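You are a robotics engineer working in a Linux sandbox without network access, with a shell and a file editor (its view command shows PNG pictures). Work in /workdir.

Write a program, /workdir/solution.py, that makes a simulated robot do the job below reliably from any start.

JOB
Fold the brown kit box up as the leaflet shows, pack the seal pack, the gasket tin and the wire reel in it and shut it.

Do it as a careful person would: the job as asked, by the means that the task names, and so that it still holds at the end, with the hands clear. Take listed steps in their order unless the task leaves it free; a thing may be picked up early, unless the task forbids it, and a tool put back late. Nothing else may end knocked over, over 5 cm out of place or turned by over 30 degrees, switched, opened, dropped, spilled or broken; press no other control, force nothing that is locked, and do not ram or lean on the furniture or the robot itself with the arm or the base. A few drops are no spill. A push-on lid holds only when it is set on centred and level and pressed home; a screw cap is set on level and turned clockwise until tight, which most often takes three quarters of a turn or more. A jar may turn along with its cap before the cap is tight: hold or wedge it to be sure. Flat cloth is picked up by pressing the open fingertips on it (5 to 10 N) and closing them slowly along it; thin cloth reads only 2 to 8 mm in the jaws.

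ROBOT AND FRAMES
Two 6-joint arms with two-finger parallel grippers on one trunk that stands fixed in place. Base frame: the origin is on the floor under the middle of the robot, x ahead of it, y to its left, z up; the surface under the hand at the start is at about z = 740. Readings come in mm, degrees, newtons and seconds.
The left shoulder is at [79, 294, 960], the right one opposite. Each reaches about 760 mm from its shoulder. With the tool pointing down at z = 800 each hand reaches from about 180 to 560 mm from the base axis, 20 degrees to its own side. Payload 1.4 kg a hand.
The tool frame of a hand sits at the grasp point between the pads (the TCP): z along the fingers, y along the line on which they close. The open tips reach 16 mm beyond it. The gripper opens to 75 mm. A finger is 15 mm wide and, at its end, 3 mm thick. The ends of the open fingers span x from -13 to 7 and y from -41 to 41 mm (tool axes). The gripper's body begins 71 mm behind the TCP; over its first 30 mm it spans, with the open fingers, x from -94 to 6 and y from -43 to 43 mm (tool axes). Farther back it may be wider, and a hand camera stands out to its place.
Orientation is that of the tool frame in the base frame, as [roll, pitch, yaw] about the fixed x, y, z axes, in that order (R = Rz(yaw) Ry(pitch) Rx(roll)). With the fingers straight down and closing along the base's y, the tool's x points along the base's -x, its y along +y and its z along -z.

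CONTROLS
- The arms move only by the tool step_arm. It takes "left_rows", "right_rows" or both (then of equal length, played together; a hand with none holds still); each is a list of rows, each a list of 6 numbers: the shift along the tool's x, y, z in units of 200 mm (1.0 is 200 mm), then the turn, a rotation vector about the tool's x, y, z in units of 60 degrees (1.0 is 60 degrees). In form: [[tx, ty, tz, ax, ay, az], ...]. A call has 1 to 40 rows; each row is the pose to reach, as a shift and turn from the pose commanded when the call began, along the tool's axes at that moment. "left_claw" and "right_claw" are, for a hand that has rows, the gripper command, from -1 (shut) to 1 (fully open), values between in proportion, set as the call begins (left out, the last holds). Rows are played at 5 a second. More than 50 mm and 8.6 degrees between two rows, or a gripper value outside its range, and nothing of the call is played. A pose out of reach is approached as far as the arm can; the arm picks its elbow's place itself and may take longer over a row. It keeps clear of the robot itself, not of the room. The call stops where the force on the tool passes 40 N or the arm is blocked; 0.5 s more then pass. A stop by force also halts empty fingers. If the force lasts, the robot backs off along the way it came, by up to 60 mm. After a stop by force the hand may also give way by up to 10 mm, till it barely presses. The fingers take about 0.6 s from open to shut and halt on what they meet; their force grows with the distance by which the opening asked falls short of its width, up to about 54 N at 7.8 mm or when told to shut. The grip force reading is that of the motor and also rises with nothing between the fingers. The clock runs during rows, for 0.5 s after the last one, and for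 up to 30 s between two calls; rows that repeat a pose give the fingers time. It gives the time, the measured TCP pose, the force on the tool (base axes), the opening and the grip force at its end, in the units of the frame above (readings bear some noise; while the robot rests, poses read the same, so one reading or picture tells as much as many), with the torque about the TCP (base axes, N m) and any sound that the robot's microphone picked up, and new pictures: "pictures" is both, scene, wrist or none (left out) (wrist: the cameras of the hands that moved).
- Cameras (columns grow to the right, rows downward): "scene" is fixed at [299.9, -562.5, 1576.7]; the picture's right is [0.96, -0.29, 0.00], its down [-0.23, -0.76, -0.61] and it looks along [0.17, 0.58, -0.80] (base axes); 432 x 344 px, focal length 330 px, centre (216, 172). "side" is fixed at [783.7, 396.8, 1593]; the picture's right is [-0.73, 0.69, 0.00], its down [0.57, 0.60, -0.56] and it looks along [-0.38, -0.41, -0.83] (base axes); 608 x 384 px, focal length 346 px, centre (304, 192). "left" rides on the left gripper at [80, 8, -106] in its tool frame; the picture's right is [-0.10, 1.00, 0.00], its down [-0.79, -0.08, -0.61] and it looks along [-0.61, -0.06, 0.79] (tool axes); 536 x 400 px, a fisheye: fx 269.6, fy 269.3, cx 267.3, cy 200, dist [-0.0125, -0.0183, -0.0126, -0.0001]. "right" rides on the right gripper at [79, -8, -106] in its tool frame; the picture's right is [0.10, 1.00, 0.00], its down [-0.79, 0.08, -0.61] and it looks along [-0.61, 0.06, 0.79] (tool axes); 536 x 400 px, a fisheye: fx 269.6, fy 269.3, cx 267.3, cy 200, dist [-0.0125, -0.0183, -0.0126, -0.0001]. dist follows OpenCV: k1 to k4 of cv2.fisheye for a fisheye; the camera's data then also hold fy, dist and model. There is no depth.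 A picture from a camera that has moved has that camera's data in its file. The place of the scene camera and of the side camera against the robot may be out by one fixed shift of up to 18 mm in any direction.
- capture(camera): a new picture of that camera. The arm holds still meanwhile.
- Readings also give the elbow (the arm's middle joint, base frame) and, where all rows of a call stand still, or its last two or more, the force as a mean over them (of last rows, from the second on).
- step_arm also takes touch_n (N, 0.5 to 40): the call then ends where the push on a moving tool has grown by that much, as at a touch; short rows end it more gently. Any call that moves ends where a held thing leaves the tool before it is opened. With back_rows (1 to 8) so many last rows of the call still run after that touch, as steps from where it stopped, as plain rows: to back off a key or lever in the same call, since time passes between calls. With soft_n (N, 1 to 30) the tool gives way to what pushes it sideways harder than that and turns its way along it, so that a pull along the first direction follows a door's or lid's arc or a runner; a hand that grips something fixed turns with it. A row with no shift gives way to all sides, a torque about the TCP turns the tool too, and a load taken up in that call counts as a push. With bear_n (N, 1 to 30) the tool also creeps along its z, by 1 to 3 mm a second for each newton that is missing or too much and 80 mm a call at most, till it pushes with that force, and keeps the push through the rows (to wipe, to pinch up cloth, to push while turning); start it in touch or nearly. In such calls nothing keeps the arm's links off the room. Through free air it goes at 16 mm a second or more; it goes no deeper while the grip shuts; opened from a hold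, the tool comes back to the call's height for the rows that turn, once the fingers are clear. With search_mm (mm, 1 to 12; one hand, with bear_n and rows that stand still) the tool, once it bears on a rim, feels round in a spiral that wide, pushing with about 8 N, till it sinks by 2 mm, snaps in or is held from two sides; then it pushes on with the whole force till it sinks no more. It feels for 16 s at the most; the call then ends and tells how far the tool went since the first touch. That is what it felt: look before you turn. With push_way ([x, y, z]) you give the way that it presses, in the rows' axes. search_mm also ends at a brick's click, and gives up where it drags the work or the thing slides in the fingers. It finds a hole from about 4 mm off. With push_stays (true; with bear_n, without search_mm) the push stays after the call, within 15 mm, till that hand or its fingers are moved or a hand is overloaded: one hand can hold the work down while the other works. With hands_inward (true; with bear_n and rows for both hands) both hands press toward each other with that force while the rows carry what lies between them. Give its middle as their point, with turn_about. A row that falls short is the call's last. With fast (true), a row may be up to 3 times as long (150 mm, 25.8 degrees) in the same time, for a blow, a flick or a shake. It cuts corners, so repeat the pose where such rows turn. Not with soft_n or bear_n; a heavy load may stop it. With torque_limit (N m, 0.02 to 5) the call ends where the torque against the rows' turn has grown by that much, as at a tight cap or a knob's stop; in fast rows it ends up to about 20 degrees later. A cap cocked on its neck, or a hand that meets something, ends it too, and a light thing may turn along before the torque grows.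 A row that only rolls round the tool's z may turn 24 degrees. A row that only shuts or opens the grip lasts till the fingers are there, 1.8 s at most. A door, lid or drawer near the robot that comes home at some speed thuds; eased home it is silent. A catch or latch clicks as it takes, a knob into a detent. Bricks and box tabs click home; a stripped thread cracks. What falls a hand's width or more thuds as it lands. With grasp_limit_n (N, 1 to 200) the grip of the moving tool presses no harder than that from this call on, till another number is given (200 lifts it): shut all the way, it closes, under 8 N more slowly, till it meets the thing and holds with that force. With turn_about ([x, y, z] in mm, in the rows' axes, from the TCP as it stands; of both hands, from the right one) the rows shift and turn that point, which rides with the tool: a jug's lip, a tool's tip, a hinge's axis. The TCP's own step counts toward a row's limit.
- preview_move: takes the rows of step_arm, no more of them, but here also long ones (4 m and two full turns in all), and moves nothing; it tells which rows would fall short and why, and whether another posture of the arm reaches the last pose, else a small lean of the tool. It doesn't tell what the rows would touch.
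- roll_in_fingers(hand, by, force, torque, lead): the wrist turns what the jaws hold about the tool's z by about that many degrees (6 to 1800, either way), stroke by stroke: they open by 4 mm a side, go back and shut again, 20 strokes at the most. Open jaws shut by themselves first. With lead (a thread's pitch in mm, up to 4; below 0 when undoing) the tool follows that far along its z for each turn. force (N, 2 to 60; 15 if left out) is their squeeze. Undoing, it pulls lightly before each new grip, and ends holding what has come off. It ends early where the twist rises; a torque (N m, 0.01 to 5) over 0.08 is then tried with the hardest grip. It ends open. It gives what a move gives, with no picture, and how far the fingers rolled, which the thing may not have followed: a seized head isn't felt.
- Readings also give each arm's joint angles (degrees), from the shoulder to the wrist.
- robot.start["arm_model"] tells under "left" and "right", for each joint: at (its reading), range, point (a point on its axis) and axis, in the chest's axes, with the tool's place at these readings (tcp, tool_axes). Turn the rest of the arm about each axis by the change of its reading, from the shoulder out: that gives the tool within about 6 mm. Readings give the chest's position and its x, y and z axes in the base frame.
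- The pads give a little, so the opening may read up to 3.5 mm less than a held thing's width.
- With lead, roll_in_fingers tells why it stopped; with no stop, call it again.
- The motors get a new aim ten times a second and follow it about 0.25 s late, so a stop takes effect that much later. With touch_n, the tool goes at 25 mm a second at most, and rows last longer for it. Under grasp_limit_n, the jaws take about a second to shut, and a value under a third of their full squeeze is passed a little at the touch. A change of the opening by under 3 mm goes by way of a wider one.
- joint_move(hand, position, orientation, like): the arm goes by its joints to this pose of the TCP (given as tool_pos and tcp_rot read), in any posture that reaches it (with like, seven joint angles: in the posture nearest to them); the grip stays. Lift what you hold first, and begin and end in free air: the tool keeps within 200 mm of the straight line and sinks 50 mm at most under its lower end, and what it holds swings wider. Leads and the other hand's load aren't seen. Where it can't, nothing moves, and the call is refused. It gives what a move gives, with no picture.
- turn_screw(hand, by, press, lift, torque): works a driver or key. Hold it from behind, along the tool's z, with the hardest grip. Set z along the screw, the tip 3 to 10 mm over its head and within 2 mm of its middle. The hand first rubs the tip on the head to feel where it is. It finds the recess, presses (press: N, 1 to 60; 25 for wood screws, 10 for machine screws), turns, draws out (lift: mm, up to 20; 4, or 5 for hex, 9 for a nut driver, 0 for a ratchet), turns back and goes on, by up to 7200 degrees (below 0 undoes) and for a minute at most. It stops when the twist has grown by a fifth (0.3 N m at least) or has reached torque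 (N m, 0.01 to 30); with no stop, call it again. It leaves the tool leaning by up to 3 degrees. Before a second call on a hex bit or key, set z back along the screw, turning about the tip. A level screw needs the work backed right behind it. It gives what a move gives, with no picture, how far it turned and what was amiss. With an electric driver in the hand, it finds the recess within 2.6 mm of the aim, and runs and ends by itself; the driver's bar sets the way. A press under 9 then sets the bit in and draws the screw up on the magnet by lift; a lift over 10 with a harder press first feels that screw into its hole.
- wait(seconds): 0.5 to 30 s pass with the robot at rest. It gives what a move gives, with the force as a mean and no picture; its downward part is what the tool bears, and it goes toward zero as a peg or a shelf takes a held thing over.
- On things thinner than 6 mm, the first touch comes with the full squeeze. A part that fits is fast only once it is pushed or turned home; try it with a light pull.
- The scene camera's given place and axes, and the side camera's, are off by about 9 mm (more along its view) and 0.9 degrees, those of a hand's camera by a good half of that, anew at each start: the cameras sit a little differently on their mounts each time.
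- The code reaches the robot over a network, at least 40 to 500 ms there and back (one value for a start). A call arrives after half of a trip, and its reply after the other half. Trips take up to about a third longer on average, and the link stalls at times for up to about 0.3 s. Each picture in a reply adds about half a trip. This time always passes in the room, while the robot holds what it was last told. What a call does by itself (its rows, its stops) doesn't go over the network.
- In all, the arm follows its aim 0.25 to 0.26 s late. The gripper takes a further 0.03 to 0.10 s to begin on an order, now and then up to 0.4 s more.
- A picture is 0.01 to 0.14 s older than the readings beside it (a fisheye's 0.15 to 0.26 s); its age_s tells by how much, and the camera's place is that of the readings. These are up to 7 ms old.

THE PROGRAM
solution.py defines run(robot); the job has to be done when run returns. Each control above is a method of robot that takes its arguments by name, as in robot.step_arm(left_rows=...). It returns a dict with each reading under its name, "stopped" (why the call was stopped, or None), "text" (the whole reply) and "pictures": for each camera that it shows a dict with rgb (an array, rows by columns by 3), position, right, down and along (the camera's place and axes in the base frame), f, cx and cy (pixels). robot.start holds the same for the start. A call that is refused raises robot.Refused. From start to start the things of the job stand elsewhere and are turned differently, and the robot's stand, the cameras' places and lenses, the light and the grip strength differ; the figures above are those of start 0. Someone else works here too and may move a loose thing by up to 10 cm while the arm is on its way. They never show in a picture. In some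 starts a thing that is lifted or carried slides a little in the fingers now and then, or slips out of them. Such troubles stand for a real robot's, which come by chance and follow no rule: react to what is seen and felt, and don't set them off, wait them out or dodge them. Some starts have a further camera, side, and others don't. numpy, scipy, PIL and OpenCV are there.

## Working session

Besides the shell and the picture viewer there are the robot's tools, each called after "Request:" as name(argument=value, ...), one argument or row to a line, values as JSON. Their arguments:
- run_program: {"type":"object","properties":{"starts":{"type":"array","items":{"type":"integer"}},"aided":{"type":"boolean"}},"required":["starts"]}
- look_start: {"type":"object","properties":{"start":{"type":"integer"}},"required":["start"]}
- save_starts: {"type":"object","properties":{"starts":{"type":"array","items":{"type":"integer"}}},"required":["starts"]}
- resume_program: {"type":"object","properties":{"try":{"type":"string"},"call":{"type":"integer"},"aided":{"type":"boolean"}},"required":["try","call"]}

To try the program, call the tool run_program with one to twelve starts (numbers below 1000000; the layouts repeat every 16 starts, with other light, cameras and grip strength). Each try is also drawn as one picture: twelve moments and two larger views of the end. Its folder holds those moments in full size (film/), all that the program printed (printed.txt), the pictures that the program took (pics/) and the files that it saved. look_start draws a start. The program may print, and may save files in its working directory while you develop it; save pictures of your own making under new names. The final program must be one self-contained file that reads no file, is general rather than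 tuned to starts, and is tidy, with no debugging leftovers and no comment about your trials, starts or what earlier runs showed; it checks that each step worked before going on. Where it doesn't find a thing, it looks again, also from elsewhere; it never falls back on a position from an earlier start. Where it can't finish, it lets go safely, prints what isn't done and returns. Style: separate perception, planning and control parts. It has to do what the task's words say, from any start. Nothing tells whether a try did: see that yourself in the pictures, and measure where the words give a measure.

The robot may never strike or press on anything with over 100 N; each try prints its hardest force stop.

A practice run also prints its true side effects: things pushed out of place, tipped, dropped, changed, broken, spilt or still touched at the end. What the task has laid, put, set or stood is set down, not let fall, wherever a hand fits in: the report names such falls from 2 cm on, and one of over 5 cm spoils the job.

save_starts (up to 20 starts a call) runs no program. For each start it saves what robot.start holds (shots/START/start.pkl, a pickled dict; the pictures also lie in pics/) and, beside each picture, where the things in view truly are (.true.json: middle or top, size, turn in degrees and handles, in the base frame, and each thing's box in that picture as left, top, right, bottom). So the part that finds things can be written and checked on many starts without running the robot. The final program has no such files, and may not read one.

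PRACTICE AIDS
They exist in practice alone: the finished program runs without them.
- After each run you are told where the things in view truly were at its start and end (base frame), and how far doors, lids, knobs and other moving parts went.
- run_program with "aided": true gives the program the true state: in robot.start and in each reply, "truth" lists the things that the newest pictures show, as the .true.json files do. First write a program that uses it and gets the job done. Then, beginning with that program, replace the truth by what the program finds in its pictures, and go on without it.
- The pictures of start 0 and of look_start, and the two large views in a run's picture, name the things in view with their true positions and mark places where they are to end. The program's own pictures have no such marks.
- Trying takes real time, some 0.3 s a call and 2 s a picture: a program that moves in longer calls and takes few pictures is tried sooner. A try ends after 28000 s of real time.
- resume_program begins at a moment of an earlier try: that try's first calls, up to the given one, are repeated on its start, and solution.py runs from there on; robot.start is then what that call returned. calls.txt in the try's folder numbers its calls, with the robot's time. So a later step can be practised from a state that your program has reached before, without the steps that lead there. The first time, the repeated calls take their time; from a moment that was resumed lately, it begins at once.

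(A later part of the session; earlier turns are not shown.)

```bash
cd /workdir; cat src/33* src/36* src/38*
```

```text
def find_blank(cameras, near=Box({"x": 420, "y": -40}), reach=300, turns=60):
    """The flat blank that best matches the pictures, and how well it does (0 to 1)."""
    cell, half, best = 4, 88, (-np.inf,)
    offsets = cell * np.arange(-half - reach // cell, half + reach // cell + 1)
    xs, ys = near["x"] + offsets, near["y"] + offsets
    seen = sum(camera.from_above(camera.card * camera.clear, level_grid(xs, ys, CARD)) for camera in cameras) / len(cameras)
    for yaw in near["yaw"] + np.arange(-turns, turns + 1, 3):
        shape = np.zeros((2 * half + 1,) * 2, np.uint8)
        for panel in PANELS.values():
            cv2.fillPoly(shape, [np.round((panel.outline @ turn(Z, yaw).T)[:, 1::-1] / cell + half).astype(np.int32)], 1)
        pattern = 2.0 * shape - cv2.dilate(shape, np.ones((13, 13), np.uint8))
        scores = cv2.matchTemplate(seen, pattern.astype(np.float32), cv2.TM_CCORR) / np.abs(pattern).sum()
        row, column = np.unravel_index(scores.argmax(), scores.shape)
        best = max(best, (scores.max(), xs[row + half], ys[column + half], yaw))
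    return Box(dict(zip(("x", "y", "yaw"), best[1:]))), best[0]


def find_moved_box(cameras, box, reach=130):
    """The box, with its creases as they are, shifted and turned to where the pictures show most card."""
    points = np.vstack([box.panels[name](panel.rim[::6] - 4 * panel.rim_normals[::6]) for name, panel in PANELS.items()])
    steps = np.arange(-reach, reach + 1, 10)
    shifts = level_grid(steps, steps, -TABLE_Z).reshape(-1, 1, 3)
    best = (-np.inf,)
    for yaw in range(-40, 41, 5):
        moved = (points - box.pose.p) @ turn(Z, yaw).T + box.pose.p + shifts
        scores = sum(camera.from_above(camera.card * camera.clear, moved).mean(1) for camera in cameras)
        best = max(best, (scores.max(), *shifts[scores.argmax(), 0, :2], yaw))
    return box.changed({name: box[name] + change for name, change in zip(("x", "y", "yaw"), best[1:])})


def card_tint_of(cameras, blank):
    """How much warmer than the table one camera shows the flat blank."""
    points = np.vstack([blank.pose(PANELS[name].rim - 35 * PANELS[name].rim_normals) for name in ("base", "lid")])
    tints = np.concatenate([camera.from_above(camera.tints[..., 0] * camera.clear, points) for camera in cameras])
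    return np.median(tints[tints > 0.12]) if (tints > 0.12).sum() > 20 else cameras[0].card_tint


class Contour:
    """Points on the edges of a box's panels that a camera shows, with the outward direction in its picture.

    An edge stands out either against the background, or against other card that is lit differently.
    """

    def __init__(self, camera, box, eye):
        names, points, outward, face_border, upward = [], [], [], [], []
        for name, panel in PANELS.items():
            pose = box.panels[name]
            rim, normals = pose(panel.rim), panel.rim_normals @ pose.R.T
            face = pose.R[:, 2] * np.sign(pose.R[:, 2] @ (eye.p - rim[0]))
            across = np.cross(np.cross(face, normals), rim - eye.p)
            across *= (np.sign((across * normals).sum(1)) / np.linalg.norm(across, axis=1))[:, None]
            edge_on = face @ unit(eye.p - rim.mean(0)) < 0.15
            names += [name] * len(rim)
            upward += [np.nan if edge_on else face[2]] * len(rim)
            points.append(rim + np.sign(across @ face)[:, None] * face * CARD / 2)
            face_border.append(rim + face * CARD / 2)
            outward.append(across)
        names, points, outward = np.array(names), np.vstack(points), np.vstack(outward)
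        distance = np.linalg.norm(points - eye.p, axis=1)
        hit, behind = box.first_hit(eye.p, points + outward * (1 + 3 * distance / camera.focal[0])[:, None])
        contrast = np.where(np.isfinite(hit), np.maximum(behind, 0) - np.maximum(upward, 0), 0)
        points = np.where(np.isfinite(hit)[:, None], np.vstack(face_border), points)
        shown = ((hit - 1) * distance > 8) & camera.shows(points) & (np.isinf(hit) | (np.abs(contrast) > 0.5))
        self.names, self.points, self.contrast = names[shown], points[shown], np.sign(contrast[shown])
        self.pixels = camera.project(self.points, eye)
        slopes = np.stack([camera.project(self.points + step, eye) - self.pixels for step in np.eye(3)], -1)
        along = np.einsum("nij,nj->ni", slopes, np.cross(outward[shown], self.points - eye.p))
        self.normals = along[:, ::-1] * (1, -1) / np.linalg.norm(along, axis=1, keepdims=True)
        self.normals *= np.sign(np.einsum("ni,nij,nj->n", self.normals, slopes, outward[shown]))[:, None]
        self.gains = np.einsum("ni,nij->nj", self.normals, slopes)

    def offsets(self, camera, reach):
        """How many pixels farther out the nearest border of the right kind lies at each point; nan where there is none."""
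        steps = np.arange(-reach - 3, reach + 3.5)
        pixels = self.pixels[:, None] + steps[:, None] * self.normals[:, None]
        aside = 2 * self.normals[:, None, ::-1] * (1, -1)
        left, right = sample(camera.card, pixels + aside), sample(camera.card, pixels - aside)
        card = (left + right + 2 * sample(camera.card, pixels)) / 4
        clear = sample(camera.clear, pixels) > 0.5
        inner, outer = card[:, 2:-3], card[:, 3:-2]
        border = (inner > 0) & (outer <= 0) & (card[:, :-5] > 0.3) & (card[:, 5:] < -0.3) & clear[:, :-5] & clear[:, 5:]
        border &= np.abs(left - right)[:, 2:-3] < 1.3
        dark = sum(sample(camera.darkness, pixels + k * aside) for k in (-1, 0, 1)) / 3 * self.contrast[:, None]
        fall = dark[:, :-3] - dark[:, 3:]
        before, fall, after = fall[:, :-2], fall[:, 1:-1], fall[:, 2:]
        shading = (fall > 0.2) & (fall >= before) & (fall > after) & (np.maximum(card[:, :-5], card[:, 5:]) > 0.3)
        places = np.where(self.contrast[:, None] == 0,
                          np.where(border, inner / np.maximum(inner - outer, 1e-3), np.inf),
                          np.where(shading, 0.5 + (after - before) / np.maximum(4 * fall - 2 * before - 2 * after, 1e-3), np.inf))
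        places += steps[2:-3]
        nearest = places[np.arange(len(places)), np.abs(places).argmin(1)]
        return np.where(np.isfinite(nearest), nearest, np.nan)


class Likeness:
    """Compares boxes with some pictures, area by area: where there is card, and where it is dark."""

    def __init__(self, cameras, eyes, box):
        self.samples = []
        for camera, eye in zip(cameras, eyes):
            rows, columns = camera.card.shape
            pixels = np.mgrid[:columns:5, :rows:5].reshape(2, -1).T
            rays = camera.local_rays(pixels) @ eye.R.T
            points = eye.p + rays * np.linalg.norm(box.pose.p - eye.p)
            middle = box.pose((0, -60, 30)) - eye.p
            useful = (np.linalg.norm(np.cross(rays, middle), axis=1) < 270) & (rays @ middle > 0) & camera.shows(points)
            x, y = pixels[useful].T
            self.samples.append((eye.p, points[useful], (camera.card * camera.clear)[y, x], ramp(camera.darkness[y, x], 0.15, 0.55)))

    def __call__(self, box):
        score = 0
        for eye, points, card, dark in self.samples:
            hit, upward = box.first_hit(eye, points)
            amiss = np.abs(dark - np.clip(dark, ramp(-upward, -0.4, -0.15), ramp(-upward, -0.95, -0.7)))
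            score += (card - np.maximum(card, 0) * amiss)[np.isfinite(hit)].sum()
        return score

    def best_angles(self, box, names):
        """The box with each of these creases folded to where it is most like the pictures."""
        for name in names:
            angles = np.arange(-8, 121, 8)
            scores = [self(box.changed({name: angle})) - 0.1 * abs(angle - box[name]) for angle in angles]
            if max(scores) > self(box):
                box = box.changed({name: angles[np.argmax(scores)]})
        return box


class Fit:
    """The box and the camera poses that best explain the card's borders in some pictures.

    The spreads tell how far the box's values (by name) and the cameras (mm, degrees) may be from what is expected.
    """

    NOISE = 2.5  # pixels; neighbouring points err alike

    def __init__(self, cameras, box, spreads, camera_spread=(1.5, 0.3), first=None, reaches=(40, 30, 20, 14, 10, 7, 5, 3, 3)):
        self.cameras, self.expected, count = cameras, box, len(Box.NAMES)
        self.spreads = np.r_[[spreads.get(name, 0) for name in Box.NAMES], np.tile(np.repeat(camera_spread, 3), len(cameras))]
        self.state = np.zeros(len(self.spreads))
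        if first is not None:
            self.state[:count] = [(first[name] - box[name]) / spreads.get(name, np.inf) for name in Box.NAMES]
        for reach in reaches:
            self.unpack()
            slopes, offsets = self.measure(reach)
            step = np.zeros(len(self.state))
            for _ in range(3):
                weights = 1 / (1 + ((offsets - slopes @ step) / (reach / 3)) ** 2) ** 2 / max(self.NOISE, reach / 1.5) ** 2
                self.information = slopes.T * weights @ slopes
                step = np.linalg.solve(self.information + np.eye(len(step)), slopes.T * weights @ offsets - self.state)
            self.state += step
        self.unpack()
        self.doubts = dict(zip(Box.NAMES, self.spreads * np.sqrt(np.diag(np.linalg.inv(self.information + np.eye(len(step)))))))

    def unpack(self):
        changes = self.state * self.spreads
        self.box = Box({name: self.expected[name] + change for name, change in zip(Box.NAMES, changes)})
        self.eyes = [camera.pose @ small_pose(change) for camera, change in zip(self.cameras, changes[len(Box.NAMES):].reshape(-1, 6))]

    def measure(self, reach):
        """The offsets of the borders that are found, and how they change with the state."""
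        count, all_slopes, all_offsets = len(Box.NAMES), [], []
        self.matched = self.missed = 0
        for k, (camera, eye) in enumerate(zip(self.cameras, self.eyes)):
            contour = Contour(camera, self.box, eye)
            offsets = contour.offsets(camera, reach)
            slopes = np.zeros((len(offsets), len(self.state)))
            for name in set(contour.names):
                own = contour.names == name
                slopes[own, :count] = (self.box.rates(name, contour.points[own]) * contour.gains[own]).sum(-1).T
            twist = np.radians(np.cross(contour.points - eye.p, contour.gains))
            slopes[:, count + 6 * k:count + 6 * k + 6] = -np.hstack([contour.gains @ eye.R, twist @ eye.R])
            found = np.isfinite(offsets)
            telling = sample(camera.clear, contour.pixels + 3 * contour.normals) > 0.5
            self.matched += (np.abs(offsets) < 1.6).sum()
            self.missed += (telling & ~(np.abs(offsets) < 1.6)).sum()
            all_slopes.append(slopes[found] * self.spreads)
            all_offsets.append(offsets[found])
        return np.vstack(all_slopes), np.concatenate(all_offsets)

    @property
    def quality(self):
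        return self.matched / (self.matched + self.missed + 10)


def measure_box(cameras, before, expected, fixed):
    """The fit of a box of which some values may have changed, presumably to those expected, and some are fixed."""
    spreads = {name: 3 for name in Box.NAMES if name not in fixed}
    spreads.update({"x": 12, "y": 12, "yaw": 4, **dict.fromkeys(expected, 12)})
    guess = before.changed(expected)
    fits = [Fit(cameras, guess, spreads)]
    if fits[0].quality < 0.6:
        fits += [Fit(cameras, find_moved_box(cameras, box), spreads) for box in (guess, before)]
    best = max(fits, key=lambda fit: fit.quality)
    likeness = Likeness(cameras, best.eyes, best.box)
    creases = [name for name in Box.NAMES[3:] if name in expected]
    for box in (best.box, best.box.changed({name: before[name] for name in creases})):
        other = likeness.best_angles(box, creases)
        if all(max(abs(other[name] - fit.box[name]) for name in Box.NAMES) > 8 for fit in fits):
            fits.append(Fit(cameras, other, spreads, reaches=(10, 7, 5, 3, 3)))
    return max(fits, key=lambda fit: likeness(fit.box) + 1.5 * (fit.matched - fit.missed) + 10 * (fit is best))


Shot = namedtuple("Shot", "hand picture posture robot")
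Sighting = namedtuple("Sighting", "hand posture eye weights")


def sight_blank(shot, camera, blank):
    """A hand camera's pose in the frame of the flat blank, with weights that tell how sure it is; or None."""
    spread = np.repeat((20.0, 3.0), 3)
    fit = Fit([camera], find_blank([camera], blank, 60, 9)[0], {}, spread[2:4], reaches=(16, 12, 8, 5, 3, 3))
    if fit.quality < 0.6 or fit.matched < 50:
        return None
    doubt = np.linalg.inv(4 * fit.information[-6:, -6:] + np.eye(6)) * np.outer(spread, spread)
    doubt += np.diag(np.repeat((0.4, 0.08), 3) ** 2)
    return Sighting(shot.hand, shot.posture, fit.box.pose.inverse() @ fit.eyes[0], np.linalg.cholesky(np.linalg.inv(doubt)).T)


def calibrate(kinematics, groups):
    """The arms' errors at which each group of sightings agrees on one place of the blank.

    Also gives that place for the last group, and how badly its sightings still disagree (about 1 is good).
    """
    count = len(Kinematics.SPREAD)

    def unpack(x):
        errors = {hand: x[k * count:(k + 1) * count] * Kinematics.SPREAD for k, hand in enumerate(HANDS)}
        return errors, x[2 * count:].reshape(-1, 3) * (20, 20, 5)

    def misfits(x):
        errors, places = unpack(x)
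        parts = [x[:2 * count]]
        for place, sightings in zip(places, groups):
            for s in sightings:
                miss = (table_pose(*place) @ s.eye).inverse() @ kinematics[s.hand].camera_pose(s.posture, errors[s.hand])
                parts.append(s.weights @ np.r_[miss.p, to_rotvec(miss.R)])
        return np.concatenate(parts)

    first = [kinematics[hand].errors / Kinematics.SPREAD for hand in HANDS]
    for sightings in groups:
        blank = kinematics[sightings[0].hand].camera_pose(sightings[0].posture) @ sightings[0].eye.inverse()
        first.append(vec(*blank.p[:2], to_rotvec(blank.R)[2]) / (20, 20, 5))
    result = least_squares(misfits, np.concatenate(first), loss="soft_l1", f_scale=2, max_nfev=15)
    errors, places = unpack(result.x)
    return errors, Box(dict(zip(("x", "y", "yaw"), places[-1]))), np.sqrt(np.mean(result.fun[-6 * len(groups[-1]):] ** 2))


def greenness(warm, red):
    return ramp(np.minimum(-red, warm - red + 0.05), 0.04, 0.12)


def redness(warm, red):
    return ramp(red, 0.15, 0.3) * ramp(1.45 * red - warm, -0.05, 0.05)


def blueness(warm, red):
    return ramp(-warm, 0.08, 0.25)


Item = namedtuple("Item", "name length width height hue")
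ITEMS = (Item("seal pack", 62, 40, 20, blueness), Item("gasket tin", 48, 48, 19, greenness),
         Item("wire reel", 44, 44, 19, redness))


def is_round(item):
    return item.length == item.width


def radius_of(item):
    return item.width / 2 if is_round(item) else math.hypot(item.length, item.width) / 2


def item_patterns(item, yaw, cell):
    """Masks of an item's coloured part, of what surrounds that, and of where it bears black print."""
    steps = cell * np.arange(-46 // cell, 46 // cell + 1)
    x, y, _ = np.moveaxis(level_grid(steps, steps, 0) @ turn(Z, yaw), -1, 0)
    if is_round(item):
        outside, ink = np.hypot(x, y) - item.width / 2, 0 * x
    else:
        outside = np.maximum(np.abs(x) - item.length / 2, np.abs(y - 14.5) - 5.5)
        ink = ((np.abs(x) < 26) & (np.abs(y) < 4)) / ((52 * 8) / cell ** 2)
    part = ramp(-outside, -cell / 2, cell / 2)
    around = (1 - part) * (outside < 9)
    part *= outside > -11
    return part / part.sum(), (around / around.sum()).astype(np.float32), ink.astype(np.float32)


def match_item(camera, item, xs, ys, yaws, floor):
    """The best score and place (x, y, yaw) of an item's top in one picture."""
    cell = xs[1] - xs[0]
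    grid = level_grid(xs, ys, floor + item.height)
    clear = camera.from_above(camera.clear, grid)
    hue = camera.from_above(item.hue(*np.moveaxis(camera.tints, -1, 0)), grid) * clear
    logs = np.log(camera.from_above(camera.brightness, grid) + 6)
    ink = ramp(cv2.morphologyEx(logs, cv2.MORPH_BLACKHAT, np.ones((11 // cell | 1,) * 2, np.uint8)), 0, 0.2) * clear * (1 - hue)
    ink -= cv2.GaussianBlur(ramp(camera.from_above(camera.card, grid), -0.5, 0.5), (0, 0), 3 / cell)
    best = (-np.inf,)
    for yaw in [0] if is_round(item) else yaws:
        fills = [cv2.matchTemplate(image, pattern, cv2.TM_CCORR)
                 for image, pattern in zip((hue, np.maximum(hue, 0.3 * (1 - clear)), ink), item_patterns(item, yaw, cell))]
        scores = fills[0] * (0.7 if not is_round(item) else 1) * (1 + 0.6 * fills[2]) - 2 * fills[1]
        row, column = np.unravel_index(scores.argmax(), scores.shape)
        best = max(best, (scores.max(), xs[row + 46 // cell], ys[column + 46 // cell], yaw))
    return best


def find_item(cameras, item, near=(440, -70), reach=(300, 620), floor=0):
    """The pose of the foot of an item, and how well it matches (0 to 1)."""
    xs, ys = (round(middle) + np.arange(-span - 46, span + 47, 2) for middle, span in zip(near, reach))
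    found = [match_item(camera, item, xs, ys, range(0, 360, 10), floor) for camera in cameras]
    camera, (_, x, y, yaw) = max(zip(cameras, found), key=lambda pair: pair[1])
    score, x, y, yaw = match_item(camera, item, x + np.arange(-52, 53), y + np.arange(-52, 53), range(yaw - 10, yaw + 11, 2), floor)
    return table_pose(x, y, yaw).shifted(floor * Z), score


class Region:
    """A part of the table top, given as a mask on a grid."""

    CELL = 2
    XS, YS = np.arange(130, 800, CELL), np.arange(-660, 560, CELL)
    GRID = level_grid(XS, YS, 0)

    def __init__(self, mask):
        self.distances = self.CELL * cv2.distanceTransform((mask == 0).astype(np.uint8), cv2.DIST_L2, 5).clip(0, 1000)

    @classmethod
    def cells(cls, points):
        return np.round((np.asarray(points)[..., :2] - cls.GRID[0, 0, :2]) / cls.CELL).astype(np.int32)

    @classmethod
    def inside(cls, polygons):
        mask = np.zeros(cls.GRID.shape[:2], np.uint8)
        for polygon in polygons:
            cv2.fillPoly(mask, [cls.cells(polygon)[:, ::-1]], 1)
        return cls(mask)

    def distance(self, points):
        cells = np.clip(self.cells(points), 0, np.subtract(self.distances.shape, 1))
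        return self.distances[cells[..., 0], cells[..., 1]]


def blank_outlines(pose):
    return [pose(panel.outline) for panel in PANELS.values()]


def find_line(evidence, xs, spans, least):
    """The first line (x at y = 0, slope) across the table that shows evidence over most of one of the spans; or None."""
    evidence = np.nan_to_num(np.fmax.reduce([np.roll(evidence, shift, 0) for shift in (-1, 0, 1)]), nan=np.inf)
    slopes, lines = np.arange(-0.2, 0.201, 0.01), []
    for low, high in spans:
        columns, middle = np.flatnonzero((Region.YS > low) & (Region.YS < high)), (low + high) / 2
        rows = (xs[:, None, None] + slopes[:, None] * (Region.YS[columns] - middle) - Region.XS[0]) / Region.CELL
        values = np.sort(evidence[np.round(rows).astype(int).clip(0, len(Region.XS) - 1), columns])
        seen = np.isfinite(values).sum(-1, keepdims=True)
        strengths = np.where(seen > 60, np.take_along_axis(values, seen // 4, -1), 0)[..., 0]
        for first in np.flatnonzero(strengths.max(1) > least)[:1]:
            row, column = np.unravel_index(strengths[first:first + 6].argmax(), strengths.shape)
            lines.append((strengths[first + row, column], xs[first + row] - slopes[column] * middle, slopes[column]))
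    if not lines:
        return None
    first = min(lines, key=lambda line: (line[1] - xs[0]) * (xs[1] - xs[0]))
    return max(line for line in lines if abs(line[1] - first[1]) < 35)[1:]


class Table:
    """A top view of the table round the flat blank: its near edge, the foot of the leaflet, and what else is on it."""

    def __init__(self, cameras, blank, places):
        grid = Region.GRID
        open_table = Region.inside(blank_outlines(blank.pose)).distances > 14
        rises, lines, bare = [], [], []
        for camera in cameras:
            logs = np.log(camera.from_above(camera.brightness, grid) + 6)
            shown = cv2.resize(camera.shows(grid[::4, ::4]).astype(np.uint8), logs.shape[::-1], interpolation=cv2.INTER_NEAREST)
            steep = camera.pose.p[2] - TABLE_Z > 0.55 * np.linalg.norm(grid - camera.pose.p, axis=-1)
            unseen = np.where(cv2.erode(shown, np.ones((9, 9), np.uint8)) & steep & open_table, 0, np.nan)
            rises.append(np.roll(logs, -3, 0) - np.roll(logs, 3, 0) + unseen)
            lines.append(cv2.morphologyEx(logs, cv2.MORPH_BLACKHAT, np.ones((9, 1), np.uint8)) + unseen)
            contrast = cv2.morphologyEx(logs, cv2.MORPH_GRADIENT, np.ones((3, 3), np.uint8))
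            tint = np.abs(camera.from_above(camera.tints, grid)).max(-1)
            bare.append(((contrast < 0.07) & (tint < 0.13) & (camera.from_above(camera.clear, grid) > 0.5)) + unseen)
        blank_xs = np.vstack(blank_outlines(blank.pose))[:, 0]
        spans = [(y, y + 220) for y in range(-340, 40, 40)]
        self.edge = find_line(np.fmax.reduce(rises), np.arange(400, 150, -2), [(-550, 400)], 0.1) or (blank["x"] - 130, 0)
        self.foot = find_line(np.fmax.reduce(lines), np.arange(480, 760, 2), spans, 0.06) or (blank_xs.max() + 20, 0)
        bare = np.fmax.reduce(bare)
        within = (grid[..., 0] > self.near_limit(grid[..., 1]) + 10) & (grid[..., 0] < self.far_limit(grid[..., 1]) - 10)
        by_items = np.any([np.linalg.norm(grid - place.p, axis=-1) < radius_of(item) + 16 for item, place in places.items()], 0)
        speck = np.ones((3, 3), np.uint8)
        self.clutter = Region(cv2.morphologyEx(((bare < 0.5) & within & ~by_items).astype(np.uint8), cv2.MORPH_OPEN, speck))
        self.not_bare = Region(cv2.morphologyEx((~(((bare > 0.5) | by_items) & within)).astype(np.uint8), cv2.MORPH_OPEN, speck))

    def near_limit(self, y):
        return self.edge[0] + self.edge[1] * y

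    def far_limit(self, y):
        return self.foot[0] + self.foot[1] * y
```

```bash
cd /workdir; cat src/40* src/50* src/55* 
```

```text
# ---------------------------------------------------------------- planning: free paths

def hand_spheres(opening):
    """Spheres (x, y, z, radius) in the tool frame that cover a hand."""
    spheres = [(x, y, -86, 19) for x in (-79, -44, -9) for y in (-28, 0, 28)]
    spheres += [(-44, 0, z, 31) for z in (-118, -145, -175)]
    spheres += [(x, 0, -122, 9) for x in (0, 20, 40, 60)] + [(83, 0, -117, 20)]
    for sign in (-1, 1):
        spheres += [(x, sign * (opening / 2 + 12), -64, 13) for x in (-84, -64, -44, -24, -4)]
        for height, radius in ((3, 3), (10, 4), (20, 5), (32, 6), (46, 8), (60, 9)):
            for x in np.linspace(6 - radius, min(6 - radius, radius - 0.87 * height), 1 + height // 15):
                spheres.append((x, sign * (opening / 2 + 0.8 * radius), 16 - height, radius))
    return np.array(spheres, float)


def distance_to_block(points, low, high):
    outside = np.maximum(np.maximum(low - points, points - high), 0)
    return np.sqrt((outside * outside).sum(-1))


class Router:
    """Finds joint paths on which the arms keep clear of each other, their stand, the table and what is on it."""

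    STAND = (vec(-100, -415, 830), vec(202, 415, 896))
    MARGIN = 14

    def __init__(self, kinematics):
        self.kinematics = kinematics
        self.blocks = []

    def avoid(self, box, table, places):
        """Keeps the arms off the box, the leaflet and the items at these places."""
        self.blocks = [(box.panels[name].inverse(), panel.outline.min(0) - CARD / 2 * Z, panel.outline.max(0) + CARD / 2 * Z)
                       for name, panel in PANELS.items()]
        for item, place in places.items():
            half = vec(item.length, item.width, 0) / 2
            self.blocks.append((place.inverse(), -half, half + item.height * Z))
        if table is not None:
            leaflet = table_pose(table.foot[0], 0, -math.degrees(math.atan(table.foot[1]))) @ Pose(R=turn(Y, 29))
            self.blocks.append((leaflet.inverse(), vec(0, -450, 0), vec(200, 300, 310)))

    def rest(self, hand):
        """Joints that hold a hand up on its own side."""
        y = 250 if hand == "left" else -250
        return self.kinematics[hand].solve(Pose((370, y, 930), tool_axes((0.25, 0, -1), -X)))[0]

    def body(self, hand, joints, spheres):
        kinematics = self.kinematics[hand]
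        read, points, axes = kinematics.chain(joints)
        true = kinematics.true_pose(joints)
        points = points + true.p - read.p
        wrist = true((-44, 0, -166))
        motor = axes[4] * np.sign(axes[4] @ (points[4] - wrist))
        arm = [wrist + motor * 45, wrist + motor * 68] + [points[3] + (points[2] - points[3]) * k / 7 for k in range(8)]
        return np.vstack([true(spheres[:, :3]), arm]), np.r_[spheres[:, 3], 35, 35, 44, [37] * 7]

    def room(self, body, floor=TABLE_Z + CARD):
        """Clearance of an arm from the floor under it, the stand and the things to avoid."""
        centres, radii = body
        gaps = [centres[:, 2] - floor, distance_to_block(centres, *self.STAND)]
        gaps += [distance_to_block(frame(centres), low, high) for frame, low, high in self.blocks]
        return (np.min(gaps, 0) - radii).min()

    @staticmethod
    def apart(a, b):
        return (np.linalg.norm(a[0][:, None] - b[0], axis=-1) - a[1][:, None] - b[1]).min()

    def raised(self, hand, joints, height):
        """Joints with the tool this much higher, leaning outwards where the wrist needs it."""
        kinematics = self.kinematics[hand]
        tool, _, axes = kinematics.chain(joints)
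        for lean in (0, 10, 20, 30):
            higher, miss = kinematics.solve(Pose(tool.p + height * Z, turn(axes[3], -lean) @ tool.R), joints)
            if miss < 1:
                break
        return higher

    def route(self, hand, start, goal, height, by_rest=False):
        """Joint angles in steps of at most 5 degrees."""
        stops = [start, goal]
        if height:
            tops = [self.kinematics[hand].chain(q)[0].p[2] for q in stops]
            stops[1:1] = [self.raised(hand, q, max(0, min(tops) + height - top)) for q, top in zip(stops, tops)]
        if by_rest:
            stops.insert(len(stops) // 2, self.rest(hand))
        path = [start]
        for a, b in zip(stops, stops[1:]):
            steps = max(math.ceil((np.abs(b - a) * (1.3, 1.3, 1.3, 1, 1, 0.7)).max() / 5), 1)
            path += [a + (b - a) * k / steps for k in range(1, steps + 1)]
        return path

    def plan(self, now, goals, spheres):
        """Equally long joint paths for both arms; an arm without a goal stays."""
        routes = {}
        for hand in HANDS:
            options = [(0, False), (50, False), (110, False), (180, False), (80, True), (180, True)]
            paths = (self.route(hand, now[hand], goals[hand], *o) for o in options) if hand in goals else [[now[hand]]]
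            scored = []
            for path in paths:
                bodies = [self.body(hand, joints, spheres[hand]) for joints in path]
                rooms = [self.room(body) for body in bodies]
                scored.append((min(rooms) - min(self.MARGIN, rooms[0], rooms[-1]), path, bodies))
            best = max(score for score, _, _ in scored)
            routes[hand] = [(path, bodies) for score, path, bodies in scored if score >= min(best, -1)]
        choices = []
        for left, left_bodies in routes["left"]:
            for right, right_bodies in routes["right"]:
                steps, gap = self.interleave(left_bodies, right_bodies)
                plan = {"left": [left[i] for i, _ in steps], "right": [right[j] for _, j in steps]}
                choices.append((min(gap, -1), -len(steps), plan))
                if gap >= -1:
                    break
            if choices[-1][0] >= -1:
                break
        return max(choices, key=lambda choice: choice[:2])[2]

    def interleave(self, left, right):
        """Steps through two paths, one arm waiting for the other where needed, and the clearance that is missing."""
        gaps = np.array([[self.apart(a, b) for b in right] for a in left])
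        gaps -= min(2 * self.MARGIN, gaps[0, 0], gaps[-1, -1])
        cost = np.full((len(left) + 1, len(right) + 1), np.inf)
        cost[0, 0] = 0
        for i in range(len(left)):
            for j in range(len(right)):
                cost[i + 1, j + 1] = 1 + min(gaps[i, j], 0) ** 2 + min(cost[i, j], cost[i, j + 1], cost[i + 1, j])
        steps = [(len(left) - 1, len(right) - 1)]
        while steps[0] != (0, 0):
            i, j = steps[0]
            steps.insert(0, min([(i - 1, j - 1), (i - 1, j), (i, j - 1)], key=lambda s: cost[s[0] + 1, s[1] + 1]))
        return steps, min(gaps[step] for step in steps)


# ---------------------------------------------------------------- planning: where the hands go

def hand_pose(frame, place, along, camera_side, point=TIP, force=None):
    """The tool pose that puts a point of the fingers at a place; all is given in a frame."""
    R = tool_axes(along, camera_side)
    pose = frame @ Pose(np.asarray(place, float) - R @ point, R)
    return pose if force is None else Push(pose, frame.R @ force, point)


def view(frame, u, v, z, lean_u, lean_v, swing):
    """A pose for looking; the camera is swung anticlockwise from the robot's side of the hand."""
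    return hand_pose(frame, (u, v, z), (lean_u, lean_v, -1), turn(Z, swing) @ -X)


def view_pair(frame, u, v, z, lean_u, lean_v, swing):
    """Mirrored poses for both hands, leaning inwards and with the cameras swung outwards."""
    return {hand: view(frame, u, m * v, z, lean_u, -m * lean_v, -m * swing) for hand, m in zip(HANDS, (1, -1))}


def survey_views(shift=0):
    """High views that together cover the table."""
    frame = table_pose(400 + shift, -50, 0)
    return [view_pair(frame, *values) for values in
            ((0, 400, 200, 0.1, 0, 90), (20, 200, 190, 0.15, 0.2, 80), (10, 170, 220, 0.45, 0, 0))]


def calibration_views(blank):
    """Varied close views of the flat blank."""
    frame = table_pose(max(blank["x"], 420), blank["y"] - 30, 0)
    return [view_pair(frame, *values) for values in
            ((-40, 120, 130, 0.1, 0.6, 50), (20, 120, 110, 0.4, 0.5, 10), (-80, 130, 110, 0.1, 0.2, -30),
             (-80, 110, 90, -0.1, 0.9, 70), (-50, 150, 160, 0.1, 0.1, 70))]


def box_views(box):
    """Pairs of views from which the box can be measured, the best first."""
    if box["back wall"] + box["lid"] > 100:
        pairs = (((30, 110, 140, 0, -0.5, -80), (-40, -130, 180, 0.15, 0.3, -30)),
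                 ((-60, 150, 120, 0.3, -0.7, 0), (-10, -150, 130, 0, 0.5, -20)))
    elif box["back wall"] + box["lid"] > 22:
        pairs = (((-40, 20, 140, 0.1, -0.6, -50), (-80, -250, 200, 0.3, 0.15, 0)),
                 ((-80, -60, 125, 0.3, -0.6, 10), (20, -250, 240, 0.2, 0.2, 70)))
    else:
        pairs = (((-90, 130, 125, 0.1, -0.4, -20), (30, -130, 120, 0.1, 0.25, 70)),
                 ((20, 130, 130, 0, -0.5, -60), (-80, -160, 110, 0.2, 0.1, -10)))
    frame = table_pose(np.clip(box["x"], 385, 470), box["y"], 0)
    return [{hand: view(frame, *values) for hand, values in zip(HANDS, pair)} for pair in pairs]


def item_view(place):
    """A view from just above an item."""
    x, y = place.p[:2]
    return hand_pose(table_pose(max(x - 15, 300), y, 0), (0, 0, 95), (0.15, 0, -1), Y if y > -50 else -Y)


# ---------------------------------------------------------------- planning: making room and handling the items

WORK_AREA = np.array([(u, v, 0) for u, v in mirrored([(70, -385), (112, -350), (155, -300), (170, -150), (170, 185),
                                                      (120, 230), (55, 262)])], float)
SPOTS = dict(zip(ITEMS, ((-33, 24), (42, 30), (15, -36))))
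PACKING_ROOM = vec(-75, -70), vec(75, 58)  # clear of where the wings and the flap come down


def work_place(table, y=5):
    """Where the blank is folded: well on the table, and clear of the robot's stand and of the leaflet."""
    farthest = min(table.far_limit(y - 140) - 143, table.far_limit(y + 140) - 143, table.far_limit(y + 45) - 150)
    return table_pose(min(max(425, table.near_limit(y) + 122), farthest), y, 0)


def needed_room(blank, goal):
    """The part of the table that is needed to drag the blank to its goal and to fold it there."""
    outlines = [outline for share in np.linspace(0, 1, 12) for outline in blank_outlines(blank.pose.towards(goal, share))]
    return Region((Region.inside(outlines).distances < 12) | (Region.inside([goal(WORK_AREA)]).distances == 0))


def parking_spots(item, places, table, needed):
    """Bare spots out of the way for an item, the handiest first."""
    spots, here = Region.GRID[::5, ::5].reshape(-1, 3), places[item].p
    room = np.min([table.not_bare.distance(spots), needed.distance(spots)] +
                  [np.linalg.norm(spots - place.p, axis=1) - radius_of(other) - 10 for other, place in places.items()
                   if other != item], 0) - radius_of(item)
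    cost = np.linalg.norm(spots - here, axis=1) + 0.7 * np.abs(spots[:, 0] - 400) - 6 * np.minimum(room, 25)
    return [spots[k] for k in np.argsort(cost) if room[k] > 4]


def hand_for(place):
    return "left" if place.p[1] > -50 else "right"


def corners_of(item):
    return np.array([(a * item.length / 2, b * item.width / 2, 0) for a in (-1, 1) for b in (-1, 1)])


def is_packed(item, place, box):
    inside = box.pose.inverse() @ place
    points, radius = (inside.p[None], item.width / 2) if is_round(item) else (inside(corners_of(item)), 0)
    return bool((points[:, :2] - radius > PACKING_ROOM[0]).all() and (points[:, :2] + radius < PACKING_ROOM[1]).all())


def load_spheres(item, grasp):
    """Spheres in the tool frame that cover a held item."""
    centres = corners_of(item) - 11 * np.sign(corners_of(item)) + item.height / 2 * Z
    return np.column_stack([grasp.inverse()(centres), np.full(4, 13)])


class Handling:
    """Chooses how a hand takes hold of an item and how it sets it down."""

    ROOMY = 8

    def __init__(self, router, table, hand, item):
        self.router, self.table, self.hand, self.item = router, table, hand, item

    def merit(self, pose, opening):
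        """The hand's clearance at a pose, less a penalty for not quite reaching it."""
        kinematics = self.router.kinematics[self.hand]
        joints = kinematics.joints_for(pose)
        centres, radii = self.router.body(self.hand, joints, hand_spheres(opening))
        clutter = np.hypot(self.table.clutter.distance(centres), np.maximum(centres[:, 2] - TABLE_Z - 30, 0)) - radii
        room = min(self.router.room((centres, radii), floor=0), clutter.min(), self.ROOMY)
        return room - np.dot(kinematics.true_pose(joints).gap(pose), (0.5, 1))

    def grasp(self, place, opening):
        """The tool's pose in the frame of the item."""
        options = []
        for lean in (0, 12, -12, 24, -24, 34):
            for yaw in range(0, 360, 20 if is_round(self.item) else 180):
                axes = turn(Z, yaw) @ turn(Y, lean)
                grasp = hand_pose(Pose(), (0, 0, 11), axes @ -Z, axes @ -X, (0, 0, 9))
                options.append((self.merit(place @ grasp, opening) - 0.15 * abs(lean), grasp))
            merit, grasp = max(options, key=lambda option: option[0])
            if merit > self.ROOMY - 0.15 * abs(lean) - 2:
                break
        return grasp

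    def setting(self, targets, grasp, opening):
        """The first of some places for the item at which the hand has room, or else the best."""
        options = []
        for target in targets:
            options.append((self.merit(target @ grasp, opening), target))
            if options[-1][0] > self.ROOMY - 1:
                break
        return max(options, key=lambda option: option[0])[1]
```

```bash
cd /workdir; cat src/60* src/65* src/67* src/75*
```

```text
# ---------------------------------------------------------------- control: the arms

class Mishap(Exception):
    """A move went wrong; the step may be tried again."""


class Slipped(Mishap):
    """The robot stopped because what the jaws held has left them."""


class Failed(Exception):
    """The job can't be finished."""


class Arms:
    """Moves the tools along true poses, and tells where they are and what the cameras see."""

    def __init__(self, robot):
        self.robot = robot
        self.readings = {name: value for name, value in robot.start.items() if name != "pictures"}
        self.kinematics = {hand: Kinematics(robot.start, hand) for hand in HANDS}
        self.router = Router(self.kinematics)
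        self.commanded = {hand: self.read(hand) for hand in HANDS}
        self.loads = dict.fromkeys(HANDS, np.zeros((0, 4)))
        self.adrift = set()
        self.clicks = 0
        for hand, kinematics in self.kinematics.items():
            kinematics.mount = self.read(hand).inverse() @ Camera(robot.start["pictures"][hand]).pose
            kinematics.tool_in_camera = kinematics.mount.inverse()

    def call(self, control, **arguments):
        reply = getattr(self.robot, control)(**arguments)
        if "left_tool_pos" in reply:
            self.readings = reply
        self.clicks += reply["text"].count("click")
        return reply

    def read(self, hand):
        axes = Rotation.from_euler("xyz", self.readings[hand + "_tcp_rot"], degrees=True).as_matrix()
        return Pose(self.readings[hand + "_tool_pos"], axes)

    def joints(self, hand):
        kinematics = self.kinematics[hand]
        return kinematics.solve(self.read(hand), np.array(self.readings[hand + "_joint angles"])[kinematics.used])[0]

    def tool(self, hand):
        return self.kinematics[hand].true_pose(self.joints(hand))

    def opening(self, hand):
        return self.readings[hand + "_gripper_width"]

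    def wait(self, seconds):
        self.call("wait", seconds=seconds)

    def spheres(self):
        """Centres and radii of spheres that cover both arms."""
        bodies = [self.router.body(hand, self.joints(hand), hand_spheres(self.opening(hand))) for hand in HANDS]
        return np.vstack([centres for centres, _ in bodies]), np.concatenate([radii for _, radii in bodies])

    def follow(self, paths, openings=None, step=30, hold=0, **options):
        """Straight moves through lists of poses, both hands in time with each other."""
        length = max(len(path) for path in paths.values())
        commands = {}
        for hand, path in paths.items():
            kinematics, joints = self.kinematics[hand], self.joints(hand)
            commands[hand] = []
            for pose in path:
                joints = kinematics.joints_for(pose, joints)
                commands[hand].append(kinematics.pushing(joints, pose))
            commands[hand] = commands[hand] or [self.commanded[hand]]
            commands[hand] += commands[hand][-1:] * (max(length, 1) - len(commands[hand]))
        self.play(commands, openings or {}, step, hold, options)

    def steer(self, hand, stops, force, most):
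        """Pushes the tips through poses, each with axes for the force, which is adapted to how far the tips lag."""
        for pose, axes in stops:
            for _ in range(3):
                self.follow({hand: [Push(pose, axes @ force)]}, step=8)
                lag = pose(TIP) - self.tool(hand)(TIP)
                force = force + 0.6 * axes.T @ self.kinematics[hand].force_for(self.joints(hand), lag)
                force *= min(1, most / np.linalg.norm(force))
                if np.linalg.norm(lag) < 6:
                    break

    def travel(self, goals, openings=None, hold=1):
        """Brings hands to poses (None: to rest) along free paths. Jaws close as they set out, and open when they arrive."""
        closing = {hand: width for hand, width in (openings or {}).items() if width < self.opening(hand) + 3}
        opening = {hand: width for hand, width in (openings or {}).items() if hand not in closing}
        now = {hand: self.joints(hand) for hand in HANDS}
        goals = {hand: self.router.rest(hand) if pose is None else self.kinematics[hand].joints_for(pose)
                 for hand, pose in goals.items()}
        spheres = {hand: np.vstack([hand_spheres(closing.get(hand, self.opening(hand))), self.loads[hand]]) for hand in HANDS}
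        plan = self.router.plan(now, goals, spheres)
        commands = {hand: [self.kinematics[hand].chain(joints)[0] for joints in plan[hand][1:]] for hand in goals}
        self.play(commands, closing, 48, 0 if opening else hold, {})
        for hand in self.adrift & set(goals):
            self.anchor(hand)
        if opening:
            self.follow(dict.fromkeys(opening, []), opening, hold=max(hold, 2))

    def anchor(self, hand):
        """Rows count from the last command, which a stop leaves uncertain. This commands a hand's pose outright."""
        pose = self.commanded[hand]
        with suppress(self.robot.Refused):
            self.call("joint_move", hand=hand, position=pose.p.tolist(), like=list(self.readings[hand + "_joint angles"]),
                      orientation=Rotation.from_matrix(pose.R).as_euler("xyz", degrees=True).tolist())
            self.adrift.discard(hand)

    def withdraw(self, hand):
        """Eases a hand where it is, opens it a little and draws it back."""
        here = self.tool(hand)
        for path, hold in (([here], 2), ([backed_off(here, 30), backed_off(here, 50).shifted(25 * Z)], 0)):
            with suppress(Mishap):
                self.follow({hand: path}, {hand: min(75, self.opening(hand) + 20 * hold)}, 15, hold, grasp_limit_n=200)

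    def let_go(self):
        """Withdraws both hands, the higher one first."""
        for hand in sorted(HANDS, key=lambda hand: -self.tool(hand).p[2]):
            self.withdraw(hand)

    def play(self, commands, openings, step, hold, options):
        rows = {hand: [] for hand in commands}
        last = {hand: self.commanded[hand] for hand in commands}
        for poses in zip(*commands.values()):
            poses = dict(zip(commands, poses))
            count = max(math.ceil(max(np.divide(last[hand].gap(poses[hand]), (step, 8.4)))) for hand in poses) or 1
            for hand in poses:
                rows[hand] += [last[hand].towards(poses[hand], (k + 1) / count) for k in range(count)]
            last = poses
        rows = {hand: path + path[-1:] * hold for hand, path in rows.items()}
        for first in range(0, len(next(iter(rows.values()))), 40):
            arguments = dict(options)
            for hand, path in rows.items():
                moves = [self.commanded[hand].inverse() @ pose for pose in path[first:first + 40]]
                arguments[hand + "_rows"] = [np.r_[m.p / 200, to_rotvec(m.R) / 60].tolist() for m in moves]
                if hand in openings:
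                    arguments[hand + "_claw"] = float(np.clip(openings[hand] / 37.5 - 1, -1, 1))
            reply = self.call("step_arm", **arguments)
            self.commanded.update({hand: path[first:first + 40][-1] for hand, path in rows.items()})
            short = [hand for hand in HANDS if reply["stopped"] or f"{hand} hand out of reach" in reply["text"]]
            if short:
                self.commanded.update({hand: self.read(hand) for hand in short})
                self.adrift.update(short)
                raise (Slipped if "left the tool" in reply["text"] else Mishap)(reply["stopped"] or "out of reach")


class Eyes:
    """Takes pictures with the hand cameras, and learns their colours and their true places."""

    def __init__(self, arms):
        self.arms = arms
        self.white = dict.fromkeys(HANDS, (1, 1, 1))
        self.card_tint = dict.fromkeys(HANDS, 0.27)
        self.groups = []

    def shoot(self, hand):
        picture = self.arms.call("capture", camera=hand)["pictures"][hand]
        return Shot(hand, picture, self.arms.kinematics[hand].posture(self.arms.joints(hand)), self.arms.spheres())

    def develop(self, shot):
        pose = self.arms.kinematics[shot.hand].camera_pose(shot.posture)
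        camera = Camera(shot.picture, pose, self.white[shot.hand], self.card_tint[shot.hand])
        centres, radii = shot.robot
        apart = np.linalg.norm(centres - pose.p, axis=1) > radii + 25
        camera.robot = centres[apart], radii[apart]
        return camera

    def look(self, hand):
        return self.develop(self.shoot(hand))

    def tour(self, views):
        """Pictures from a list of views. Each has a pose for both hands, or None for one that is to keep out of the way."""
        shots = []
        for poses in views:
            self.arms.travel(poses, dict.fromkeys(poses, 75), hold=2)
            shots += [self.shoot(hand) for hand, pose in poses.items() if pose]
        return shots

    def learn_colours(self, shots):
        """Balances the cameras' colours, and gives the flat blank as they roughly show it (None if they don't)."""
        for hand in HANDS:
            self.white[hand] = white_of([Camera(shot.picture) for shot in shots if shot.hand == hand])
        blank, match = find_blank([self.develop(shot) for shot in shots])
        for hand in HANDS:
            self.card_tint[hand] = card_tint_of([self.develop(shot) for shot in shots if shot.hand == hand], blank)
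        return blank if match > 0.2 else None

    def learn_arms(self, shots, blank):
        """Calibrates the arms on pictures of the flat blank, and gives its place (None if they disagree)."""
        sightings = [s for s in (sight_blank(shot, self.develop(shot), blank) for shot in shots) if s]
        if any(sum(s.hand == hand for s in sightings) < 2 for hand in HANDS):
            return None
        errors, blank, misfit = calibrate(self.arms.kinematics, self.groups + [sightings])
        if misfit > 2:
            return None
        self.groups.append(sightings)
        for hand, kinematics in self.arms.kinematics.items():
            kinematics.errors = errors[hand]
            cameras = [self.develop(shot) for shot in shots if shot.hand == hand]
            kinematics.tool_in_camera = locate_tool(cameras, kinematics.mount) or kinematics.tool_in_camera
        return blank


class Scene:
    """What is known of the box, the items and the table. It is kept up to date by looking."""

    def __init__(self, arms):
        self.arms, self.eyes = arms, Eyes(arms)
        self.box = self.table = None
        self.places = {}
        self.fixed = ()

    def update(self, box=None, but=None):
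        self.box = box or self.box
        self.arms.router.avoid(self.box, self.table, {item: place for item, place in self.places.items() if item != but})

    def survey(self):
        """Finds the blank, the items and the free part of the table."""
        shots = []
        for shift in (0, 60, -40):
            shots += self.eyes.tour(survey_views(shift))
            rough = self.eyes.learn_colours(shots)
            blank = rough and self.eyes.learn_arms(shots, rough)
            if blank:
                break
        else:
            raise Failed("the flat blank was not found")
        self.update(blank)
        cameras = [self.eyes.develop(shot) for shot in shots]
        for item in ITEMS:
            self.places[item] = find_item(cameras, item)[0]
            cameras.append(self.locate(item))
        self.table = Table(cameras, blank, self.places)
        self.update()

    def calibrate(self):
        """Learns the arms' errors precisely, round the place where the blank now lies."""
        for _ in range(2):
            blank = self.eyes.learn_arms(self.eyes.tour(calibration_views(self.box)), self.box)
            if blank:
                return self.update(blank)
            self.inspect()
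        raise Failed("the hand cameras do not agree on the blank")

    def locate(self, item):
        """Looks at an item from close by, searching the table if it is not where it was. Gives the last picture."""
        for shift in (0, 60, -40, None):
            for _ in range(3):
                guess = self.places[item]
                hand = hand_for(guess)
                camera = self.eyes.develop(self.eyes.tour([{hand: item_view(guess), other_hand(hand): None}])[0])
                place, match = find_item([camera], item, guess.p[:2], (130, 130))
                if match < 0.4:
                    break
                self.places[item] = place
                self.update()
                if place.gap(guess)[0] < 45:
                    return camera
            if shift is not None:
                self.places[item] = find_item([self.eyes.develop(shot) for shot in self.eyes.tour(survey_views(shift))], item)[0]
        raise Failed(f"the {item.name} was not found")

    def inspect(self, expected=None, done=None):
        """Measures the box. Some of its values may have changed, presumably to those expected.

        If it does not look done at first sight, it gets a second look from elsewhere.
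        """
        before, expected, cameras = self.box, expected or {}, []
        self.update(before.changed(expected))
        for poses in box_views(self.box) + survey_views()[1:]:
            cameras += [self.eyes.develop(shot) for shot in self.eyes.tour([poses])]
            fit = measure_box(cameras, before, expected, self.fixed)
            if fit.quality > 0.7 - 0.04 * len(cameras):
                self.update(fit.box)
                if done is None or done(fit.box) or len(cameras) > 2:
                    return
        raise Failed("the box is not in a state that can be made out")


# ---------------------------------------------------------------- control: moving the items

class Packer:
    """Picks items up and sets them down."""

    SQUEEZE = 20

    def __init__(self, arms, scene):
        self.arms, self.scene = arms, scene

    def move(self, item, targets, height):
        """Carries an item at this height to one of some places."""
        arms, scene = self.arms, self.scene
        hand = hand_for(scene.places[item])
        handling = Handling(arms.router, scene.table, hand, item)
        grasp = self.approach(item, handling)
        target = handling.setting(targets, grasp, item.width + 12)
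        source = scene.places[item] @ grasp
        try:
            arms.follow({hand: [source.shifted(30 * Z), source]}, step=12, hold=2)
            arms.follow({hand: [source]}, {hand: 0}, hold=5, grasp_limit_n=self.SQUEEZE)
            self.check_hold(hand, item)
            arms.loads[hand] = load_spheres(item, grasp)
            arms.follow({hand: [source.shifted(height * Z)]}, step=15)
            self.check_hold(hand, item)
            arms.travel({hand: (target @ grasp).shifted(height * Z)})
            self.check_hold(hand, item)
            arms.follow({hand: [(target @ grasp).shifted(15 * Z)]}, step=15, hold=1)
            arms.follow({hand: [Push(target @ grasp, -1.5 * Z)]}, step=6, hold=1)
            scene.places[item] = target
        finally:
            self.let_go(hand, item)

    def approach(self, item, handling):
        """Brings the open hand over an item and sees that it is still there. Gives the grasp."""
        arms, scene, hand = self.arms, self.scene, handling.hand
        opening = min(75, item.width + 24)
        for _ in range(3):
            guess = scene.places[item]
            scene.update(but=item)
            grasp = handling.grasp(guess, opening)
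            arms.travel({hand: (guess @ grasp).shifted(60 * Z), other_hand(hand): None}, {hand: opening}, hold=2)
            place, match = find_item([scene.eyes.look(hand)], item, guess.p[:2], (130, 130))
            if match < 0.4:
                break
            scene.places[item] = place
            if np.less(place.gap(guess), (10, 15)).all():
                return grasp
        raise Mishap("the item is not there")

    def check_hold(self, hand, item):
        if self.arms.opening(hand) < item.height - 5:
            raise Mishap("the item is not in the hand")

    def let_go(self, hand, item):
        """Opens the hand and lifts it; an item that it still holds in the air is first lowered until it rests."""
        arms = self.arms
        here = arms.tool(hand)
        if arms.opening(hand) > item.height - 5 and len(arms.loads[hand]) and here(TIP)[2] > TABLE_Z + 15:
            with suppress(Mishap):
                arms.follow({hand: [here.shifted((TABLE_Z + 4 - here(TIP)[2]) * Z)]}, step=5, touch_n=4)
            here = arms.tool(hand)
        arms.loads[hand] = np.zeros((0, 4))
        arms.follow({hand: [here]}, {hand: min(75, max(arms.opening(hand), item.width) + 12)}, hold=3, grasp_limit_n=200)
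        arms.follow({hand: [backed_off(here, 25), backed_off(here, 25).shifted(50 * Z)]}, step=15)
        self.scene.update()
```

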